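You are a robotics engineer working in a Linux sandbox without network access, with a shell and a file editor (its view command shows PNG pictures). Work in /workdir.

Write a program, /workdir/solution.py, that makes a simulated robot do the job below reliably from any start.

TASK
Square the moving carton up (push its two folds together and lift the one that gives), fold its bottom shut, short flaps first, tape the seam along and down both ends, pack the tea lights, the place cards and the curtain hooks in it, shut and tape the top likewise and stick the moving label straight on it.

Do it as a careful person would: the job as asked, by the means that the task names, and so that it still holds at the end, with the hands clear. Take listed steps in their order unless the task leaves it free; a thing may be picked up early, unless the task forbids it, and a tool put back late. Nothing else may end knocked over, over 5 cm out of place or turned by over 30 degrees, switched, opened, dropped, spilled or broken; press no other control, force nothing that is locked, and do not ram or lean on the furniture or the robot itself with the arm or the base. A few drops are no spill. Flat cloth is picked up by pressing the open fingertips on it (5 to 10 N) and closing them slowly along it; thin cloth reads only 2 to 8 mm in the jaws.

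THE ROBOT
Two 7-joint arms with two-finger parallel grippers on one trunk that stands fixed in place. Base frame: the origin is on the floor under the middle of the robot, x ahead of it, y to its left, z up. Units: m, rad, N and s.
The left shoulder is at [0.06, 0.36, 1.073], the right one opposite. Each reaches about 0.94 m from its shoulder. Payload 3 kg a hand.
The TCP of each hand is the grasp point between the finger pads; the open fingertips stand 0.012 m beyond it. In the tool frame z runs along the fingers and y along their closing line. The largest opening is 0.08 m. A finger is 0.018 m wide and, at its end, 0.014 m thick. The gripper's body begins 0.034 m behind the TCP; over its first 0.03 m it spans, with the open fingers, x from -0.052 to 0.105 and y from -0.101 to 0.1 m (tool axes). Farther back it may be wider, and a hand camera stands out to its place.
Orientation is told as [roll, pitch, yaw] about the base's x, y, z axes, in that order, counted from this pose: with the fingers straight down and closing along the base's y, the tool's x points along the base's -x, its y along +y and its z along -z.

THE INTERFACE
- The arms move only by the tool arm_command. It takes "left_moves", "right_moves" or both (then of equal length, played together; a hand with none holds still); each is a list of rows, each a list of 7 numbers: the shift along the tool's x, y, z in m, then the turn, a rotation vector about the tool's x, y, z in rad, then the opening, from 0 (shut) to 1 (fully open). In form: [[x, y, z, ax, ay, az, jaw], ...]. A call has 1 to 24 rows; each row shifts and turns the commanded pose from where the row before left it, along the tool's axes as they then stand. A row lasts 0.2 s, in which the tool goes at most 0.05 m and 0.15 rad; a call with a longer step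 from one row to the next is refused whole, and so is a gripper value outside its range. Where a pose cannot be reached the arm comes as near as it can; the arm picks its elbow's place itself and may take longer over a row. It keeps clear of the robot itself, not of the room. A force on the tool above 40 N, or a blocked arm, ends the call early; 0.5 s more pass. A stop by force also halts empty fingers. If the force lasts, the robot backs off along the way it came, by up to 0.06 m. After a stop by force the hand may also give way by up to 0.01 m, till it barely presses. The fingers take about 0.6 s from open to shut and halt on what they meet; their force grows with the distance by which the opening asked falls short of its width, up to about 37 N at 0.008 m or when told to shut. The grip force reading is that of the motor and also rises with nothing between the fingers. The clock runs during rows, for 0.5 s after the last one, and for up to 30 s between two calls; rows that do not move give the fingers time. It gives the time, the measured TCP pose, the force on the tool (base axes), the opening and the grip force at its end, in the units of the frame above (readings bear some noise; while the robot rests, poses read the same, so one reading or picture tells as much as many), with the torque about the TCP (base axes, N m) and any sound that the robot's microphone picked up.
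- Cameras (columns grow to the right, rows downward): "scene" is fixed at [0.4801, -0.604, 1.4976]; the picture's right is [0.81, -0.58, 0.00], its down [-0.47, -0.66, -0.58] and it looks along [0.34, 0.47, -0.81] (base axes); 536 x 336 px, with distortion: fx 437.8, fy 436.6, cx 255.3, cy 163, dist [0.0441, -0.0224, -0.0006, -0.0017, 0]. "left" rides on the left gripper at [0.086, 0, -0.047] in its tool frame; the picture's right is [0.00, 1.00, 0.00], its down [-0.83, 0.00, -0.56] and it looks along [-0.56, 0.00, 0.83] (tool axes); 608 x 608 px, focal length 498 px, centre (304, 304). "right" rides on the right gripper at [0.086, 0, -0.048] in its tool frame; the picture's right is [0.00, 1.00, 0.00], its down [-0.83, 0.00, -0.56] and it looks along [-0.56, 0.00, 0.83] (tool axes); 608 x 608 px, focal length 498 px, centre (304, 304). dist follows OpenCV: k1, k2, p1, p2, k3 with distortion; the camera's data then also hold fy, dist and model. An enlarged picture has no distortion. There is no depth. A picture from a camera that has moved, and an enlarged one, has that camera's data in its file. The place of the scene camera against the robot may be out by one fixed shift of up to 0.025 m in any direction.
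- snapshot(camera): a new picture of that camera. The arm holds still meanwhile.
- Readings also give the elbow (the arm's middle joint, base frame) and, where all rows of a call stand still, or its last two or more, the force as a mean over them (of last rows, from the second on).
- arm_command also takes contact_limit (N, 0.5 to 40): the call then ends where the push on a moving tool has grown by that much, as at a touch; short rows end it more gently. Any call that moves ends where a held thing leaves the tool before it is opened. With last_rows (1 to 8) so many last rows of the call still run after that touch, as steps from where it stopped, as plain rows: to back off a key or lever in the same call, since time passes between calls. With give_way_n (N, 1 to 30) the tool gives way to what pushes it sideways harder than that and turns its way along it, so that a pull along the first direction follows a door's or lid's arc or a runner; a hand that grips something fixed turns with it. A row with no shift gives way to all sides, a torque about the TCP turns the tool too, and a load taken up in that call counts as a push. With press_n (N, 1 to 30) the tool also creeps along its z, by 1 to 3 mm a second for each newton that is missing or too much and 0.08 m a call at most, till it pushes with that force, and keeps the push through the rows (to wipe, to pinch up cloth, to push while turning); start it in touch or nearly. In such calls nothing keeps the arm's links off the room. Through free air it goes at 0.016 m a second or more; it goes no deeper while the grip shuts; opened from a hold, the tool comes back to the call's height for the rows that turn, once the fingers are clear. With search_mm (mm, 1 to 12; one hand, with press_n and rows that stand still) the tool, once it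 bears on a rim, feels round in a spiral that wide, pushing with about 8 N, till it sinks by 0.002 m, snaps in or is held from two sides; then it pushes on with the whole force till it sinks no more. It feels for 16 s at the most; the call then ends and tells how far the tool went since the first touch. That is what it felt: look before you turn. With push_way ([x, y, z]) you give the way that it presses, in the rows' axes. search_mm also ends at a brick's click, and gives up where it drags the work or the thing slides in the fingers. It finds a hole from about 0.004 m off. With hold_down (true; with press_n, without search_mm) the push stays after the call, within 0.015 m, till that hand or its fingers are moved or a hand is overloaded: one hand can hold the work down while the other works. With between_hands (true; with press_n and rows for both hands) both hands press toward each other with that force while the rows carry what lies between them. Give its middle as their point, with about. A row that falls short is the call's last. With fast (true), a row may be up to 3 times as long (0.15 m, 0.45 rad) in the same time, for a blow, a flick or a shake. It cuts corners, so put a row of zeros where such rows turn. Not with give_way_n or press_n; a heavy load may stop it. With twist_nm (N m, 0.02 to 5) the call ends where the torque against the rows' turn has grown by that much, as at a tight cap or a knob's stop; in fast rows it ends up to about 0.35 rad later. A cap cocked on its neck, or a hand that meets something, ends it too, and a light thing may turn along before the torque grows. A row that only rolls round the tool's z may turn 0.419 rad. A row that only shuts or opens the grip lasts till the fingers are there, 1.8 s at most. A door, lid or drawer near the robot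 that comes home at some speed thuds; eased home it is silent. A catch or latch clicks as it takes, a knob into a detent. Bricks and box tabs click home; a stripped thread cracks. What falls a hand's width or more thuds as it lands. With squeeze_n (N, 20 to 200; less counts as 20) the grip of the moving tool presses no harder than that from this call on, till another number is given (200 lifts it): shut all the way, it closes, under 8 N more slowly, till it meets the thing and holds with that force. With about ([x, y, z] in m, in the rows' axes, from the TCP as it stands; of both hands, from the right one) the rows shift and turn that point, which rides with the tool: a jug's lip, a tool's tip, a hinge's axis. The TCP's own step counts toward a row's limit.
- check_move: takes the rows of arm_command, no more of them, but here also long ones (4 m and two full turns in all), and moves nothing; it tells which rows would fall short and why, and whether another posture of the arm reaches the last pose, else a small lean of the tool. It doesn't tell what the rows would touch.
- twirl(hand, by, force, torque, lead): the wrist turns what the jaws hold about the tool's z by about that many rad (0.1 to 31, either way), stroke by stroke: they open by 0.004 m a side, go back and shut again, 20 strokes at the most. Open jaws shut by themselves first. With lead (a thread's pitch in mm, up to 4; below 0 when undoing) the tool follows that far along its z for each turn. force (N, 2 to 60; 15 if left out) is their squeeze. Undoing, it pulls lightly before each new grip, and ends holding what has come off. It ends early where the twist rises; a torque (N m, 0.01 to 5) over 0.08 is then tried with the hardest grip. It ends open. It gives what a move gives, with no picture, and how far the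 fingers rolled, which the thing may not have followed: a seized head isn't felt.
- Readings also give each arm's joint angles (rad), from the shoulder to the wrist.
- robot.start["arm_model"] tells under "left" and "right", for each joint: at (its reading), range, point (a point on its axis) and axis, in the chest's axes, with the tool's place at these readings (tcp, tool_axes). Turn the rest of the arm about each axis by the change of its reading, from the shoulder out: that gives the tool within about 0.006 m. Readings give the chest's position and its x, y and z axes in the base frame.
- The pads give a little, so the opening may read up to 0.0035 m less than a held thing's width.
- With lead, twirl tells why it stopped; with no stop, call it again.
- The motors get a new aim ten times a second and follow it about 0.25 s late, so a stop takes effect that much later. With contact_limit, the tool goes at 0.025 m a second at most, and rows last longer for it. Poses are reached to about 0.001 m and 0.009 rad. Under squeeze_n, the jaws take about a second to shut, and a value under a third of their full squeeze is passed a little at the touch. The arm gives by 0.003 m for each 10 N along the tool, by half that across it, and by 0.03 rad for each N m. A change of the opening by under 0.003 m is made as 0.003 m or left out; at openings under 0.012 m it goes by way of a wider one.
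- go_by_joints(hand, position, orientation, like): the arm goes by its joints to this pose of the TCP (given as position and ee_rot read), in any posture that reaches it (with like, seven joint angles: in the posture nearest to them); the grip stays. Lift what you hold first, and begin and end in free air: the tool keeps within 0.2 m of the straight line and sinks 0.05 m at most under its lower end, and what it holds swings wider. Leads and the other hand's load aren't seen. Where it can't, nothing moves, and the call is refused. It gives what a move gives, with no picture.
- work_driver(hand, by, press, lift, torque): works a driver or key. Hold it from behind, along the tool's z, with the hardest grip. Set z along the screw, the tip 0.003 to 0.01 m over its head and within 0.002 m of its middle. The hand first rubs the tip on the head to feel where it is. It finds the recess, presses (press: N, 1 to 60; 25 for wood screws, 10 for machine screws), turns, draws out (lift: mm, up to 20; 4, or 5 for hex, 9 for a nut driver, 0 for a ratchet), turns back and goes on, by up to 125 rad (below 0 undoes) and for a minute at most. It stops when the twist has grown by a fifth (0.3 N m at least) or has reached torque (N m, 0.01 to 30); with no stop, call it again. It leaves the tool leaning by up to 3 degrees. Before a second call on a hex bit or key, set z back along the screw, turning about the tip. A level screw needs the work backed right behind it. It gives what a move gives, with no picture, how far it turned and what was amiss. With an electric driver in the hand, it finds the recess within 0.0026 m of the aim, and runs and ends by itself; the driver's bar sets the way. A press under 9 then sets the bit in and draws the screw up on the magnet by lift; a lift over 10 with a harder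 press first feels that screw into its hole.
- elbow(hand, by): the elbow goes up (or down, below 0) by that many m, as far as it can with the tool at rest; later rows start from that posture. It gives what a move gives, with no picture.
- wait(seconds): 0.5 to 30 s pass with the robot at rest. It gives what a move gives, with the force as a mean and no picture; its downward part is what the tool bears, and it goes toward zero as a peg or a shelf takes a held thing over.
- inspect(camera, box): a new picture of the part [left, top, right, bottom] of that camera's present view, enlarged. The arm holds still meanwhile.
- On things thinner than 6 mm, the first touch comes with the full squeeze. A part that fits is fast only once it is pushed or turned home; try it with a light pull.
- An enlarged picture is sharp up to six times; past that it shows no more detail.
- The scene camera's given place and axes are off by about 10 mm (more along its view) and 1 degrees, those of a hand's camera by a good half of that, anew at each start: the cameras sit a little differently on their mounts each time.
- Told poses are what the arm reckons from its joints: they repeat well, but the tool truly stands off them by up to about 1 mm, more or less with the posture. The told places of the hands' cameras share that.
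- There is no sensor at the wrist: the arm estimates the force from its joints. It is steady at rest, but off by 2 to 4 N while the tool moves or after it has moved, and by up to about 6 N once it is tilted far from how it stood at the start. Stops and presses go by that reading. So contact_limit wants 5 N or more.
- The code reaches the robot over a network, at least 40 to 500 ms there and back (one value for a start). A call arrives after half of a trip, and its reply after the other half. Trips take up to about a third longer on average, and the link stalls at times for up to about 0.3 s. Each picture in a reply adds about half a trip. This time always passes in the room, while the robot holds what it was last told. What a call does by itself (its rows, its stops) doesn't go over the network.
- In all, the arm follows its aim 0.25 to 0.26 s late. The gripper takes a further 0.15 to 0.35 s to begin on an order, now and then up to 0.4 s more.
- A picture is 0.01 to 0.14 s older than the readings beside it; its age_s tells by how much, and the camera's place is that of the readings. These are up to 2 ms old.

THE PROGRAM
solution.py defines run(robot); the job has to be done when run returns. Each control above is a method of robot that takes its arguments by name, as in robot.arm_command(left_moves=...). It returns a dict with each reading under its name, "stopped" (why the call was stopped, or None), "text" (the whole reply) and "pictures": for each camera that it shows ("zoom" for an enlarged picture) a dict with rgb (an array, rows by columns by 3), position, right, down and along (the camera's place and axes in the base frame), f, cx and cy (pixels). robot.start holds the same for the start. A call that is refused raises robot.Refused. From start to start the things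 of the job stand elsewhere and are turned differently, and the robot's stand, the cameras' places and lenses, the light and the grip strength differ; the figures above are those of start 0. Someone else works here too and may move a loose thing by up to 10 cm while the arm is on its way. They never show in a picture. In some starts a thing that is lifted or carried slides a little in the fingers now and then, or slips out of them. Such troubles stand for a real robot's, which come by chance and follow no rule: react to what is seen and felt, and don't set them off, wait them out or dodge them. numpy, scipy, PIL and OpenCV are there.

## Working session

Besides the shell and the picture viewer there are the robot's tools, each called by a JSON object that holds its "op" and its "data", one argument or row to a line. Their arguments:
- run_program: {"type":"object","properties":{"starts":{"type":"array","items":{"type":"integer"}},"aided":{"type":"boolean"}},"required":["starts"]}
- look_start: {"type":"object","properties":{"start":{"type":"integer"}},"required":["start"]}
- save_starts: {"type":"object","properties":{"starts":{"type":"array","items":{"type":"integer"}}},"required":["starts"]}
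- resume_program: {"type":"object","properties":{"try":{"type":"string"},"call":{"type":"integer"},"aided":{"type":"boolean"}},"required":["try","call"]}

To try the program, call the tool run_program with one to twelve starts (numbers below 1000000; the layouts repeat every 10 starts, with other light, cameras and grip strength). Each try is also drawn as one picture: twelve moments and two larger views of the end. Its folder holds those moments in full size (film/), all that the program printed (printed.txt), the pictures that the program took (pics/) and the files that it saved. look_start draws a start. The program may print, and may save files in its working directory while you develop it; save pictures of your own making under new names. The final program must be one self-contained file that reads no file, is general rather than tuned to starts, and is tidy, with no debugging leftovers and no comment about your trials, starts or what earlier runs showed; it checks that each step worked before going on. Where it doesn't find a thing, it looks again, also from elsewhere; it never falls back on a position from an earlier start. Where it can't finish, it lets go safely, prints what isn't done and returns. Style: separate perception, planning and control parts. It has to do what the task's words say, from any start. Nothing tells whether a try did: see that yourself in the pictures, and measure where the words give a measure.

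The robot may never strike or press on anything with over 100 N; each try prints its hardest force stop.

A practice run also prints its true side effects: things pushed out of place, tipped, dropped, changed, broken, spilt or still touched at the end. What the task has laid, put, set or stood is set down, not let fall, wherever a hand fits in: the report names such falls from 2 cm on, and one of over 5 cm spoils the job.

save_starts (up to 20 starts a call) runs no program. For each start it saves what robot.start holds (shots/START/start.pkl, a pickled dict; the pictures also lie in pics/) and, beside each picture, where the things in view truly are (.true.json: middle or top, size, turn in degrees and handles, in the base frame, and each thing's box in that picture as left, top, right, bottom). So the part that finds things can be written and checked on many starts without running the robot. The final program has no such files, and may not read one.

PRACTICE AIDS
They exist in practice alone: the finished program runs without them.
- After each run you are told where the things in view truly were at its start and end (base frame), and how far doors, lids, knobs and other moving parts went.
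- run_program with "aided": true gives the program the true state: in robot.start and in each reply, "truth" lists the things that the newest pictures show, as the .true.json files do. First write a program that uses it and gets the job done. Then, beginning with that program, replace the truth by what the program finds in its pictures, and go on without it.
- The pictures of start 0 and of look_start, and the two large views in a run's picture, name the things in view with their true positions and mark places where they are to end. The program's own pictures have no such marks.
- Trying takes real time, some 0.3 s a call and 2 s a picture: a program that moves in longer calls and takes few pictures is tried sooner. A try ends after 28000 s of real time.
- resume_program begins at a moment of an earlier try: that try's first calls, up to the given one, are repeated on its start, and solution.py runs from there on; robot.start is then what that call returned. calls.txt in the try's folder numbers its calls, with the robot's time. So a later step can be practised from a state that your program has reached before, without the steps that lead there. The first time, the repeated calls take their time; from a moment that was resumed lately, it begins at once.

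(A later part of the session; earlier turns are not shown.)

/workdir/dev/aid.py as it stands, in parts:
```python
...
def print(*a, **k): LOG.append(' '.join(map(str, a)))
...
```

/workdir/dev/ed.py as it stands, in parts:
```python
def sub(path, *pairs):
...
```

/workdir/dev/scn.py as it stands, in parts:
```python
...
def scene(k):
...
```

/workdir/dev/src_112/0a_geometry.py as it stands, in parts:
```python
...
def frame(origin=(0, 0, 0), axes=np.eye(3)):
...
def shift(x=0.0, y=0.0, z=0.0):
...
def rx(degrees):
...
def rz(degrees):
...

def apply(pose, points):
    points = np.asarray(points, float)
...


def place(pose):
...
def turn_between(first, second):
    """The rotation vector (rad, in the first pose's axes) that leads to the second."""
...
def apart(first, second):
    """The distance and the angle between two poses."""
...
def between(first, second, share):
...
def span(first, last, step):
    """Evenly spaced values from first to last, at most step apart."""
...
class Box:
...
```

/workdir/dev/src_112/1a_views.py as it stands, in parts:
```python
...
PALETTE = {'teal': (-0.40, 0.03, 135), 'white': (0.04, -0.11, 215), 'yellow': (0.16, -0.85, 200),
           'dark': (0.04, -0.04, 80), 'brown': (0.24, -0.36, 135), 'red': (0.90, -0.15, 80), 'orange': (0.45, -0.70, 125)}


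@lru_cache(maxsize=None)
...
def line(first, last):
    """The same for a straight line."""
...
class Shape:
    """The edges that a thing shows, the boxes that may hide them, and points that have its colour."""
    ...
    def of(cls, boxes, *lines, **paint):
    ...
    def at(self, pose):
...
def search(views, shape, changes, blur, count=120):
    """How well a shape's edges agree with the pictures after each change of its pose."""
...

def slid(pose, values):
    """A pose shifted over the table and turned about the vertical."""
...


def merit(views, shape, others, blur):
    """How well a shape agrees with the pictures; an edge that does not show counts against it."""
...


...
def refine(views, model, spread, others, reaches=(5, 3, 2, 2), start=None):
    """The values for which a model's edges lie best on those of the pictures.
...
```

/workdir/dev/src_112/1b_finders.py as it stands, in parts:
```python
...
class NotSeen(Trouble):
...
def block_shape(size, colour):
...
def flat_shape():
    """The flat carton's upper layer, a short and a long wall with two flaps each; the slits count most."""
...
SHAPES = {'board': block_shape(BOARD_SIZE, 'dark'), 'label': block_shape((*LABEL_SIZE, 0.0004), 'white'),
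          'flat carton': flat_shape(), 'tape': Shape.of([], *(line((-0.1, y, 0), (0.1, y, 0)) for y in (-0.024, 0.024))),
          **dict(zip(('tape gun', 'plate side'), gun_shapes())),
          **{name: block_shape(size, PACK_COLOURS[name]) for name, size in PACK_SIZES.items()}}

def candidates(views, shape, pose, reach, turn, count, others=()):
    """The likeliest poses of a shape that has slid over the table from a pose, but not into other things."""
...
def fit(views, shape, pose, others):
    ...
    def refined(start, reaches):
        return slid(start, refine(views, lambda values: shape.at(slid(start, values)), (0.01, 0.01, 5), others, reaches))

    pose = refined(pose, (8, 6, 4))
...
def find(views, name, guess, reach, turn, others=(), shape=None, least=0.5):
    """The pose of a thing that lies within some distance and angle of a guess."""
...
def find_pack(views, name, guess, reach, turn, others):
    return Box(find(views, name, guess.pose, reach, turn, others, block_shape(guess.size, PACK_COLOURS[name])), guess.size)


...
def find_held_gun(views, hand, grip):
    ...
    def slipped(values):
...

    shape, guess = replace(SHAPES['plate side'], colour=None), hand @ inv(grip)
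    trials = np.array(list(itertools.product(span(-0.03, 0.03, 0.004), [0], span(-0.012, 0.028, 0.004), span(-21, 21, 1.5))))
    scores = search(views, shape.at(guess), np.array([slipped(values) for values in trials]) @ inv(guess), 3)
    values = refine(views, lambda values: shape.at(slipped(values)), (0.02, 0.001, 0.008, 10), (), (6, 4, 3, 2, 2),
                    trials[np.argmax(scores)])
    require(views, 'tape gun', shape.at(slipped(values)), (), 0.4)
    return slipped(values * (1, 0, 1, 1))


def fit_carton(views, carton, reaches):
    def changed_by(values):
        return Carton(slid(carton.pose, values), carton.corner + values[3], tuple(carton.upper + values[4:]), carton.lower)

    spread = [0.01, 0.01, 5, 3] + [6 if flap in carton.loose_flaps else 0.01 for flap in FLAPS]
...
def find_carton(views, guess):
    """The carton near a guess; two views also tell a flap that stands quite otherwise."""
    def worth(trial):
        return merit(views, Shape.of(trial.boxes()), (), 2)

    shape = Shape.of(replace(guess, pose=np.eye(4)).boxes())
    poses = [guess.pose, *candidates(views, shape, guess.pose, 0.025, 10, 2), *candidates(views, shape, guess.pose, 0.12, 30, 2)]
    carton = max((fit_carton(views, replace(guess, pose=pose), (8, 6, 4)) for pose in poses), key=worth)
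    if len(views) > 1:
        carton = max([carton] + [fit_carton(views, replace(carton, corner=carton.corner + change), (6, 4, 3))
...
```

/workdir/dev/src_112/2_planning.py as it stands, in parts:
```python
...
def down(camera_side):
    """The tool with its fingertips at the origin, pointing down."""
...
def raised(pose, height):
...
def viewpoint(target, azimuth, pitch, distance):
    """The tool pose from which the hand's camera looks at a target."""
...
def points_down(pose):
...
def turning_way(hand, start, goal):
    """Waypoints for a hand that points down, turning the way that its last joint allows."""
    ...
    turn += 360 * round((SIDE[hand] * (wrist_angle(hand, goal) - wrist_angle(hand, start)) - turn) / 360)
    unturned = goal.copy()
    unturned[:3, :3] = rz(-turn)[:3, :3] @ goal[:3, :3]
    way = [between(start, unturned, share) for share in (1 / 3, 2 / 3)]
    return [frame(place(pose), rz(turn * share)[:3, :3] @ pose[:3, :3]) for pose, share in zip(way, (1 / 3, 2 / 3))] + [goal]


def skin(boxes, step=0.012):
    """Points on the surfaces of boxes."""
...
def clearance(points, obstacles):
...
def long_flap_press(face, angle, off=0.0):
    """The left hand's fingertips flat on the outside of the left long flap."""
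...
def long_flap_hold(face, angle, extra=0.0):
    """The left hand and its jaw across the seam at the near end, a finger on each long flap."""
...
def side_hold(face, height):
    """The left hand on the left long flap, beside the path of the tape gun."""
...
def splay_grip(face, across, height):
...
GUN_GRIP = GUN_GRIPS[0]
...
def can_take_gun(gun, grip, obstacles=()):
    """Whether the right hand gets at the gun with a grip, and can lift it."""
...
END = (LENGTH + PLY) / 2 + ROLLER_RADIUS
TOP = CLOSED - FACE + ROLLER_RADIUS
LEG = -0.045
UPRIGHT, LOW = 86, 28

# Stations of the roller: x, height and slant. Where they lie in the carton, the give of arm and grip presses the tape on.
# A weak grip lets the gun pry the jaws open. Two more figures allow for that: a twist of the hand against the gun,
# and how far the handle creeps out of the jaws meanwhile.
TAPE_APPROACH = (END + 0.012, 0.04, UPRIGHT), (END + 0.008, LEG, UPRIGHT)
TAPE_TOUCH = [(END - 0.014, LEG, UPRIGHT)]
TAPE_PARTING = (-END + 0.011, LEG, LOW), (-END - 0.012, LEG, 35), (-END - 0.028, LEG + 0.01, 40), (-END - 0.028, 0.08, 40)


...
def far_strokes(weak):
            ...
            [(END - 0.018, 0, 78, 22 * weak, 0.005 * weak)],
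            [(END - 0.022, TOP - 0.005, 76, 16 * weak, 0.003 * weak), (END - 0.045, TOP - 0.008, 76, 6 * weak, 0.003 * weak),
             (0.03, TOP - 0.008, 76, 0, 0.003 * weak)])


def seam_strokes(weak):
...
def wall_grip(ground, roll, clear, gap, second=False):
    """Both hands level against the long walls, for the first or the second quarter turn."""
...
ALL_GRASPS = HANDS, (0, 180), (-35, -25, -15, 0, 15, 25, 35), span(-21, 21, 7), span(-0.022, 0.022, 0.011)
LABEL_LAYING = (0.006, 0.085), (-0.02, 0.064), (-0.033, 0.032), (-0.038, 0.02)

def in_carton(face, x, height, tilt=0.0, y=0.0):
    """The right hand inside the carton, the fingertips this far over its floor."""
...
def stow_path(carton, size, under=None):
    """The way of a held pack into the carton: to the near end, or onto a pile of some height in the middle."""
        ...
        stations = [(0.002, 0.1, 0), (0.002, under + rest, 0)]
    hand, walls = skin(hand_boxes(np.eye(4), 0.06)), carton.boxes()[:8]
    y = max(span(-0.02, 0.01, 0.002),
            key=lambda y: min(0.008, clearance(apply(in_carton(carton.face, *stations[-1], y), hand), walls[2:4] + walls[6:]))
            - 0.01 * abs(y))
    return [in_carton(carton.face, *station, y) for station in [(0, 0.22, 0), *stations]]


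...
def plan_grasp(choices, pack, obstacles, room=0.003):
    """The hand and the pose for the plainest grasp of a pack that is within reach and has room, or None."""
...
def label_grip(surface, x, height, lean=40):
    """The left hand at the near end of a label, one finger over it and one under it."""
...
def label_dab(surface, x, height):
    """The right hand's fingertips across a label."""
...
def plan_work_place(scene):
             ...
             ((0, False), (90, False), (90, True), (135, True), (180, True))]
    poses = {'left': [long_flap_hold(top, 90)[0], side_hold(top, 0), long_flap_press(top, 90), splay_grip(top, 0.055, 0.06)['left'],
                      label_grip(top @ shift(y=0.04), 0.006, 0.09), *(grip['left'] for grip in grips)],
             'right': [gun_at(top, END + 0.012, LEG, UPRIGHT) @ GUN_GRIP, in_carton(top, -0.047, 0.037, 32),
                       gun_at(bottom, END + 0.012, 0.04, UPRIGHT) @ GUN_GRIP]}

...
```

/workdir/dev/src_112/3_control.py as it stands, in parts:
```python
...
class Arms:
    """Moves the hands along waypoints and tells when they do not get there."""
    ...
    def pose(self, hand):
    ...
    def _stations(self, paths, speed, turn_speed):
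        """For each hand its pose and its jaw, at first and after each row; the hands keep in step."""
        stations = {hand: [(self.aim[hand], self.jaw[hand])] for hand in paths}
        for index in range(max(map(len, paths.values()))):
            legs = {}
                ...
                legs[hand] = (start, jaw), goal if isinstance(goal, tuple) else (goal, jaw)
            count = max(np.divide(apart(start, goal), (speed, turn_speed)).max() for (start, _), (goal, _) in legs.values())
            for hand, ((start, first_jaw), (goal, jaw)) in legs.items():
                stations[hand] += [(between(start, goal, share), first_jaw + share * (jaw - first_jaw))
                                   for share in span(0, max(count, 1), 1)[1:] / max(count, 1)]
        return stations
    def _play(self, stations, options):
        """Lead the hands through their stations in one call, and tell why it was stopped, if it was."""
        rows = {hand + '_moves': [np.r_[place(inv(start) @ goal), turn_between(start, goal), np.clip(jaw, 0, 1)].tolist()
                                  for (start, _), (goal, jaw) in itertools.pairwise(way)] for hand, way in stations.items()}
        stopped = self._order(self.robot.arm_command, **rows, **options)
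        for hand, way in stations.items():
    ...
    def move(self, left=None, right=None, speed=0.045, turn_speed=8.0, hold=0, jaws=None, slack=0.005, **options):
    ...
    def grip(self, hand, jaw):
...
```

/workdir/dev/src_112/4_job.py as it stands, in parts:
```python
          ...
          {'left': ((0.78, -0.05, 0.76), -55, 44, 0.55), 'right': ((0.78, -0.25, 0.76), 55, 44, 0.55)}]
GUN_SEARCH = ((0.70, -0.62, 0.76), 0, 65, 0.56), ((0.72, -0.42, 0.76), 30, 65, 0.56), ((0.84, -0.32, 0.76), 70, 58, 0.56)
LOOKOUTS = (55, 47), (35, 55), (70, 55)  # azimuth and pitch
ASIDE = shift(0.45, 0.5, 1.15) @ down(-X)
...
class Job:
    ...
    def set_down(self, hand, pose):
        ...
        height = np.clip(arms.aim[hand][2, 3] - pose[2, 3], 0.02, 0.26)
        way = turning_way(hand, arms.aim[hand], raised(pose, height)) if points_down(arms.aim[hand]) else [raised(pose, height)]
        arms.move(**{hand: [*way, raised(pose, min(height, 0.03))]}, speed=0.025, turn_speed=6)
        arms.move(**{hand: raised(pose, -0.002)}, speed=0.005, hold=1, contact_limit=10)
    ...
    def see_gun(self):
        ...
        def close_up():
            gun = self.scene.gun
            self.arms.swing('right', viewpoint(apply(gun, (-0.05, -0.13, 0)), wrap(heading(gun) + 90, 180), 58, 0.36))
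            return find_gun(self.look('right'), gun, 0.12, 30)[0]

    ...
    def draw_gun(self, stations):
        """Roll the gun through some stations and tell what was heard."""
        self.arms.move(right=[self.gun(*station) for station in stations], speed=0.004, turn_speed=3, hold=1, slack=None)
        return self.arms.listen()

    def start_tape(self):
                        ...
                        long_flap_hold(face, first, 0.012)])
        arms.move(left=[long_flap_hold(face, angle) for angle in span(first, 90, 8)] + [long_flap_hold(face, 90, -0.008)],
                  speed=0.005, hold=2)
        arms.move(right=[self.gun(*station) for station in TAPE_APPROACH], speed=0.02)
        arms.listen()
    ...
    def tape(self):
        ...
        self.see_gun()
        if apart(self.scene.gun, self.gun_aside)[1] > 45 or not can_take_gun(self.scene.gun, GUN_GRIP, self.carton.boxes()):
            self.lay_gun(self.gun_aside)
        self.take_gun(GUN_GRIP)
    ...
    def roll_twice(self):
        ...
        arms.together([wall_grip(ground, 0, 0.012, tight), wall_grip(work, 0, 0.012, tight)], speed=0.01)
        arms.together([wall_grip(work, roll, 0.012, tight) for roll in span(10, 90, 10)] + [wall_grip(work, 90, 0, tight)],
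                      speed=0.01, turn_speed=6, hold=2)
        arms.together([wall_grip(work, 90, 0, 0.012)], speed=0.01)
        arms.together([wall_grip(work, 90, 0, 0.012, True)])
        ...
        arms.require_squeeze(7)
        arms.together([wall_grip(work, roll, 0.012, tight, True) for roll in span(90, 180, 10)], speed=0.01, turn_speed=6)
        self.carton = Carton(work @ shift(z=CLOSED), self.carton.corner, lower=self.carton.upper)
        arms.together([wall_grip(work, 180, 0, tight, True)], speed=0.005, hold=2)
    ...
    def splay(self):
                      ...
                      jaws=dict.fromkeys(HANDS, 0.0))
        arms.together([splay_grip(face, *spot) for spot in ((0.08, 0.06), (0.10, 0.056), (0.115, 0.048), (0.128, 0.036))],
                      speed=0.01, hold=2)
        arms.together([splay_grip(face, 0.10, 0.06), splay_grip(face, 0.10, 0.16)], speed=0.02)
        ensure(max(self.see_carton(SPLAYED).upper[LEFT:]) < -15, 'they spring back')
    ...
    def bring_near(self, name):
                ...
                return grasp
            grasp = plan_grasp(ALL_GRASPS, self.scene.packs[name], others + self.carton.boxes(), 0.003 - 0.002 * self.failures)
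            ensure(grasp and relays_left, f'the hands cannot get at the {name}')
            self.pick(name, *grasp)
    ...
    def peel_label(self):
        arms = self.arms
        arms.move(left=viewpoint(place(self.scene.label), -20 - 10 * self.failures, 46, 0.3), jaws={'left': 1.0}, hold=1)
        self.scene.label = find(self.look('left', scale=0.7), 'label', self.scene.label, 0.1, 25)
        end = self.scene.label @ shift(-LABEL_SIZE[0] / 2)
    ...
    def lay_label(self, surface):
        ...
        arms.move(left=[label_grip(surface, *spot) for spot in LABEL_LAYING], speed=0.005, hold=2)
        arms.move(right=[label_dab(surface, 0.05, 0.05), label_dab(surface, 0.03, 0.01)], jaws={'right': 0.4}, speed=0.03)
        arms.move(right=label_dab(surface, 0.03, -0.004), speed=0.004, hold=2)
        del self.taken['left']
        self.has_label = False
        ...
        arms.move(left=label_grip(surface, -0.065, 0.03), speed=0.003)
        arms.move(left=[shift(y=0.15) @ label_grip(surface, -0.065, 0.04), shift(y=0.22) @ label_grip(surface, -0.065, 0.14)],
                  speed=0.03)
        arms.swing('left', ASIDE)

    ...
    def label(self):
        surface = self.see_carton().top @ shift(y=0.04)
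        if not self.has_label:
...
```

```bash
cd /workdir; export OMP_NUM_THREADS=1 OPENBLAS_NUM_THREADS=1; cat > /tmp/e.py <<'E'
exec(open('dev/ed.py').read())
sub('1a_views.py',("""           'dark': (0.04, -0.04, 80), 'brown': (0.24, -0.36, 135), 'red': (0.90, -0.15, 80), 'orange': (0.45, -0.70, 125)}
""","""           'dark': (0.04, -0.04, 80), 'brown': (0.24, -0.36, 135), 'red': (0.90, -0.15, 80),
           'orange': (0.45, -0.70, 125)}
"""))
sub('1b_finders.py',
("""          'flat carton': flat_shape(), 'tape': Shape.of([], *(line((-0.1, y, 0), (0.1, y, 0)) for y in (-0.024, 0.024))),
""","""          'flat carton': flat_shape(),
          'tape': Shape.of([], *(line((-0.1, y, 0), (0.1, y, 0)) for y in (-0.024, 0.024))),
"""),
("""        return slid(start, refine(views, lambda values: shape.at(slid(start, values)), (0.01, 0.01, 5), others, reaches))
""","""        best = refine(views, lambda values: shape.at(slid(start, values)), (0.01, 0.01, 5), others, reaches)
        return slid(start, best)
"""),
("""    return Box(find(views, name, guess.pose, reach, turn, others, block_shape(guess.size, PACK_COLOURS[name])), guess.size)
""","""    shape = block_shape(guess.size, PACK_COLOURS[name])
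    return Box(find(views, name, guess.pose, reach, turn, others, shape), guess.size)
"""),
("""    trials = np.array(list(itertools.product(span(-0.03, 0.03, 0.004), [0], span(-0.012, 0.028, 0.004), span(-21, 21, 1.5))))
    scores = search(views, shape.at(guess), np.array([slipped(values) for values in trials]) @ inv(guess), 3)
    values = refine(views, lambda values: shape.at(slipped(values)), (0.02, 0.001, 0.008, 10), (), (6, 4, 3, 2, 2),
                    trials[np.argmax(scores)])
""","""    slips = list(itertools.product(span(-0.03, 0.03, 0.004), [0], span(-0.012, 0.028, 0.004), span(-21, 21, 1.5)))
    scores = search(views, shape.at(guess), np.array([slipped(values) for values in slips]) @ inv(guess), 3)
    values = refine(views, lambda values: shape.at(slipped(values)), (0.02, 0.001, 0.008, 10), (), (6, 4, 3, 2, 2),
                    np.array(slips[np.argmax(scores)]))
"""),
("""        return Carton(slid(carton.pose, values), carton.corner + values[3], tuple(carton.upper + values[4:]), carton.lower)
""","""        return replace(carton, pose=slid(carton.pose, values), corner=carton.corner + values[3],
                       upper=tuple(carton.upper + values[4:]))
"""),
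("""    def worth(trial):
        return merit(views, Shape.of(trial.boxes()), (), 2)
""","""    def worth(carton):
        return merit(views, Shape.of(carton.boxes()), (), 2)
"""),
("""    poses = [guess.pose, *candidates(views, shape, guess.pose, 0.025, 10, 2), *candidates(views, shape, guess.pose, 0.12, 30, 2)]
""","""    poses = [guess.pose, *candidates(views, shape, guess.pose, 0.025, 10, 2),
             *candidates(views, shape, guess.pose, 0.12, 30, 2)]
"""))
sub('2_planning.py',
("""    way = [between(start, unturned, share) for share in (1 / 3, 2 / 3)]
    return [frame(place(pose), rz(turn * share)[:3, :3] @ pose[:3, :3]) for pose, share in zip(way, (1 / 3, 2 / 3))] + [goal]
""","""    return [slid(between(start, unturned, share), (0, 0, turn * share)) for share in (1 / 3, 2 / 3)] + [goal]
"""),
("""    unturned = goal.copy()
    unturned[:3, :3] = rz(-turn)[:3, :3] @ goal[:3, :3]
""","""    unturned = slid(goal, (0, 0, -turn))
"""),
("""# Stations of the roller: x, height and slant. Where they lie in the carton, the give of arm and grip presses the tape on.
# A weak grip lets the gun pry the jaws open. Two more figures allow for that: a twist of the hand against the gun,
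# and how far the handle creeps out of the jaws meanwhile.
""","""# Stations of the roller: x, height and slant. Where they lie in the carton, the give of arm and grip presses the
# tape on. A weak grip lets the gun pry the jaws open. Two more figures allow for that: a twist of the hand against
# the gun, and how far the handle creeps out of the jaws meanwhile.
"""),
("""TAPE_APPROACH = (END + 0.012, 0.04, UPRIGHT), (END + 0.008, LEG, UPRIGHT)
""","""TAPE_APPROACH = [(END + 0.012, 0.04, UPRIGHT), (END + 0.008, LEG, UPRIGHT)]
"""),
("""TAPE_PARTING = (-END + 0.011, LEG, LOW), (-END - 0.012, LEG, 35), (-END - 0.028, LEG + 0.01, 40), (-END - 0.028, 0.08, 40)
""","""TAPE_PARTING = [(-END + 0.011, LEG, LOW), (-END - 0.012, LEG, 35), (-END - 0.028, LEG + 0.01, 40),
                (-END - 0.028, 0.08, 40)]
"""),
("""            [(END - 0.022, TOP - 0.005, 76, 16 * weak, 0.003 * weak), (END - 0.045, TOP - 0.008, 76, 6 * weak, 0.003 * weak),
             (0.03, TOP - 0.008, 76, 0, 0.003 * weak)])
""","""            [(END - 0.022, TOP - 0.005, 76, 16 * weak, 0.003 * weak),
             (END - 0.045, TOP - 0.008, 76, 6 * weak, 0.003 * weak),
             (0.03, TOP - 0.008, 76, 0, 0.003 * weak)])
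"""),
("""    hand, walls = skin(hand_boxes(np.eye(4), 0.06)), carton.boxes()[:8]
    y = max(span(-0.02, 0.01, 0.002),
            key=lambda y: min(0.008, clearance(apply(in_carton(carton.face, *stations[-1], y), hand), walls[2:4] + walls[6:]))
            - 0.01 * abs(y))
""","""    hand, boxes = skin(hand_boxes(np.eye(4), 0.06)), carton.boxes()
    long_sides = boxes[2:4] + boxes[6:8]

    def room(y):
        return min(0.008, clearance(apply(in_carton(carton.face, *stations[-1], y), hand), long_sides)) - 0.01 * abs(y)

    y = max(span(-0.02, 0.01, 0.002), key=room)
"""),
("""    poses = {'left': [long_flap_hold(top, 90)[0], side_hold(top, 0), long_flap_press(top, 90), splay_grip(top, 0.055, 0.06)['left'],
                      label_grip(top @ shift(y=0.04), 0.006, 0.09), *(grip['left'] for grip in grips)],
""","""    poses = {'left': [long_flap_hold(top, 90)[0], side_hold(top, 0), long_flap_press(top, 90),
                      splay_grip(top, 0.055, 0.06)['left'], label_grip(top @ LABEL_PLACE, 0.006, 0.09),
                      *(grip['left'] for grip in grips)],
"""),
("""LABEL_LAYING = (""","""LABEL_PLACE = shift(y=0.04)  # the middle of the left long flap
LABEL_LAYING = ("""))
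sub('3_control.py',
("""            count = max(np.divide(apart(start, goal), (speed, turn_speed)).max() for (start, _), (goal, _) in legs.values())
""","""            count = max(1, np.max([apart(start, goal) for (start, _), (goal, _) in legs.values()] / limits))
"""),
("""        stations = {hand: [(self.aim[hand], self.jaw[hand])] for hand in paths}
""","""        stations, limits = {hand: [(self.aim[hand], self.jaw[hand])] for hand in paths}, np.array([speed, turn_speed])
"""),
("""span(0, max(count, 1), 1)[1:] / max(count, 1)]""","""span(0, count, 1)[1:] / count]"""),
("""        rows = {hand + '_moves': [np.r_[place(inv(start) @ goal), turn_between(start, goal), np.clip(jaw, 0, 1)].tolist()
                                  for (start, _), (goal, jaw) in itertools.pairwise(way)] for hand, way in stations.items()}
""","""        def row(start, goal, jaw):
            return np.r_[place(inv(start) @ goal), turn_between(start, goal), np.clip(jaw, 0, 1)].tolist()

        rows = {hand + '_moves': [row(start, *goal) for (start, _), goal in itertools.pairwise(way)]
                for hand, way in stations.items()}
"""))
sub('4_job.py',
("""GUN_SEARCH = ((0.70, -0.62, 0.76), 0, 65, 0.56), ((0.72, -0.42, 0.76), 30, 65, 0.56), ((0.84, -0.32, 0.76), 70, 58, 0.56)
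""","""GUN_SEARCH = [((0.70, -0.62, 0.76), 0, 65, 0.56), ((0.72, -0.42, 0.76), 30, 65, 0.56),
              ((0.84, -0.32, 0.76), 70, 58, 0.56)]
"""),
("""        way = turning_way(hand, arms.aim[hand], raised(pose, height)) if points_down(arms.aim[hand]) else [raised(pose, height)]
""","""        above = raised(pose, height)
        way = turning_way(hand, arms.aim[hand], above) if points_down(arms.aim[hand]) else [above]
"""),
("""        self.arms.move(right=[self.gun(*station) for station in stations], speed=0.004, turn_speed=3, hold=1, slack=None)
""","""        path = [self.gun(*station) for station in stations]
        self.arms.move(right=path, speed=0.004, turn_speed=3, hold=1, slack=None)
"""),
("""        arms.move(left=[long_flap_hold(face, angle) for angle in span(first, 90, 8)] + [long_flap_hold(face, 90, -0.008)],
                  speed=0.005, hold=2)
""","""        shutting = [long_flap_hold(face, angle) for angle in span(first, 90, 8)]
        arms.move(left=[*shutting, long_flap_hold(face, 90, -0.008)], speed=0.005, hold=2)
"""),
("""        if apart(self.scene.gun, self.gun_aside)[1] > 45 or not can_take_gun(self.scene.gun, GUN_GRIP, self.carton.boxes()):
""","""        gun = self.scene.gun
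        if apart(gun, self.gun_aside)[1] > 45 or not can_take_gun(gun, GUN_GRIP, self.carton.boxes()):
"""),
("""        arms.together([wall_grip(work, roll, 0.012, tight) for roll in span(10, 90, 10)] + [wall_grip(work, 90, 0, tight)],
                      speed=0.01, turn_speed=6, hold=2)
""","""        first_turn = [wall_grip(work, roll, 0.012, tight) for roll in span(10, 90, 10)]
        arms.together([*first_turn, wall_grip(work, 90, 0, tight)], speed=0.01, turn_speed=6, hold=2)
"""),
("""        arms.together([wall_grip(work, roll, 0.012, tight, True) for roll in span(90, 180, 10)], speed=0.01, turn_speed=6)
""","""        second_turn = [wall_grip(work, roll, 0.012, tight, True) for roll in span(90, 180, 10)]
        arms.together(second_turn, speed=0.01, turn_speed=6)
"""),
("""        arms.together([splay_grip(face, *spot) for spot in ((0.08, 0.06), (0.10, 0.056), (0.115, 0.048), (0.128, 0.036))],
                      speed=0.01, hold=2)
""","""        outward = (0.08, 0.06), (0.10, 0.056), (0.115, 0.048), (0.128, 0.036)
        arms.together([splay_grip(face, *spot) for spot in outward], speed=0.01, hold=2)
"""),
("""            grasp = plan_grasp(ALL_GRASPS, self.scene.packs[name], others + self.carton.boxes(), 0.003 - 0.002 * self.failures)
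""","""            room = 0.003 - 0.002 * self.failures
            grasp = plan_grasp(ALL_GRASPS, self.scene.packs[name], others + self.carton.boxes(), room)
"""),
("""        arms.move(left=viewpoint(place(self.scene.label), -20 - 10 * self.failures, 46, 0.3), jaws={'left': 1.0}, hold=1)
""","""        lookout = viewpoint(place(self.scene.label), -20 - 10 * self.failures, 46, 0.3)
        arms.move(left=lookout, jaws={'left': 1.0}, hold=1)
"""),
("""        arms.move(right=[label_dab(surface, 0.05, 0.05), label_dab(surface, 0.03, 0.01)], jaws={'right': 0.4}, speed=0.03)
""","""        arms.move(right=[label_dab(surface, 0.05, 0.05), label_dab(surface, 0.03, 0.01)],
                  jaws={'right': 0.4}, speed=0.03)
"""),
("""        arms.move(left=[shift(y=0.15) @ label_grip(surface, -0.065, 0.04), shift(y=0.22) @ label_grip(surface, -0.065, 0.14)],
                  speed=0.03)
""","""        arms.move(left=[shift(y=0.15) @ label_grip(surface, -0.065, 0.04),
                        shift(y=0.22) @ label_grip(surface, -0.065, 0.14)], speed=0.03)
"""),
("""self.see_carton().top @ shift(y=0.04)""","""self.see_carton().top @ LABEL_PLACE"""))
# slid belongs to the geometry
s=open('dev/src/1a_views.py').read(); i=s.index('def slid(pose'); j=s.index('def merit'); body=s[i:j]
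open('dev/src/1a_views.py','w').write(s[:i]+s[j:])
sub('0a_geometry.py',('def apply(pose',body+'def apply(pose'))
E
python3 /tmp/e.py; awk 'length>120{print FILENAME":"FNR": "$0}' dev/src/*.py; python3 dev/build.py final=1; python3 dev/lint.py | grep -v 'top\|unused local'; cat dev/t40.py; python3 -m pyflakes solution.py 2>&1 | head
```

```text
unused ['run']
long lines 0 of 2135
exec(open('dev/scn.py').read())
for k in range(10):
    S,F=scene(k); old=S.table_edge
    for edge in (old, 0.605 if k==4 else 0.556):
        S.table_edge=edge
        G=plan_flat_place(F,S); W=plan_work_place(S); P=plan_standing_spot(W,S)
        g=flat_grip(G,0.394)
        s=lambda M:'(%.3f %.3f|%3.0f)'%(*place(M)[:2],heading(M))
        print(k,'edge %.3f'%edge,'flat',s(F),'->',s(G),'hands in %.3f %.3f'%(g['left'][0,3]-edge,g['right'][0,3]-edge),'m %.3f'%min(flat_margins(G,S)),'work',s(W),'spot',s(P))
python3.13: No module named pyflakes
```

```bash
cd /workdir; export OMP_NUM_THREADS=1 OPENBLAS_NUM_THREADS=1; cat > dev/t51.py <<'E'
import glob,sys,types,numpy as np
def load(d):
    m=types.ModuleType(d); sys.modules[d]=m; exec(''.join(open(f).read() for f in sorted(glob.glob(d+'/*.py'))),m.__dict__); return m
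A,B=load('dev/src_112'),load('dev/src'); rng=np.random.default_rng(0); worst=0
for _ in range(200):
    s,g=[A.shift(*rng.uniform(0.2,0.8,3))@A.rz(rng.uniform(-180,180))@A.rx(rng.uniform(-25,25))@A.down(A.X) for _ in range(2)]
    worst=max(worst,np.abs(np.array(A.turning_way('right',s,g))-B.turning_way('right',s,g)).max())
    out=[]
    for M in (A,B):
        a=M.Arms.__new__(M.Arms); a.aim={'left':s,'right':g}; a.jaw={'left':0.2,'right':1}
        st=a._stations({'left':[g,(s,0.7)],'right':[g,g,s]},0.02,5); got=[]
        a._order=lambda c,**k: got.append(k); a.robot=types.SimpleNamespace(arm_command=None); a._play(st,{}); out.append(np.array([got[0]['left_moves'],got[0]['right_moves']]))
    worst=max(worst,np.abs(out[0]-out[1]).max())
for u in (None,0,0.03):
    o=[np.array(M.stow_path(M.Carton(M.shift(0.66,-0.2,0.79),88,(0,0,-28,-25)),(0.08,0.04,0.04),u)) for M in (A,B)]; worst=max(worst,np.abs(o[0]-o[1]).max())
print(worst)
E
python3 dev/t51.py; python3 dev/t40.py | awk 'NR%2==0'
```

```text
0
0 edge 0.556 flat (0.732 -0.207| -4) -> (0.722 -0.227| -4) hands in 0.181 0.152 m 0.007 work (0.660 -0.220| -2) spot (0.660 -0.260|  0)
1 edge 0.556 flat (0.732 -0.220| -3) -> (0.672 -0.320| -3) hands in 0.127 0.105 m 0.002 work (0.660 -0.220| -2) spot (0.660 -0.280|  0)
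2 edge 0.556 flat (0.755 -0.310|  0) -> (0.615 -0.400|  0) hands in 0.059 0.059 m -0.000 work (0.650 -0.240| -5) spot (0.650 -0.360|  0)
3 edge 0.556 flat (0.724 -0.256|  7) -> (0.714 -0.296|  7) hands in 0.132 0.183 m 0.001 work (0.660 -0.220| -2) spot (0.660 -0.250|  0)
4 edge 0.605 flat (0.791 -0.355| -4) -> (0.651 -0.385|  6) hands in 0.025 0.068 m -0.003 work (0.670 -0.280| -2) spot (0.670 -0.390|  5)
5 edge 0.556 flat (0.736 -0.159| 11) -> (0.766 -0.179|  1) hands in 0.207 0.214 m 0.004 work (0.660 -0.220| -2) spot (0.660 -0.220|  0)
6 edge 0.556 flat (0.748 -0.225| 23) -> (0.698 -0.315|  8) hands in 0.113 0.171 m -0.000 work (0.660 -0.220| -2) spot (0.660 -0.280|  0)
7 edge 0.556 flat (0.722 -0.317| -8) -> (0.622 -0.397|  2) hands in 0.059 0.073 m 0.001 work (0.640 -0.260| -5) spot (0.640 -0.370|  0)
8 edge 0.556 flat (0.703 -0.299| -5) -> (0.693 -0.279| -5) hands in 0.155 0.119 m 0.002 work (0.650 -0.220|  0) spot (0.650 -0.310|  0)
9 edge 0.556 flat (0.726 -0.211|  1) -> (0.746 -0.231|  1) hands in 0.187 0.194 m 0.000 work (0.660 -0.220| -2) spot (0.660 -0.280|  0)
```

```bash
cd /workdir; python3 dev/build.py final=1; cp solution.py dev/final_113.py; cp -r dev/src dev/src_113; grep -n "truth\|open(\|pickle" solution.py | head; tail -4 solution.py
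```

```text
def run(robot):
    Job(robot).do()
```

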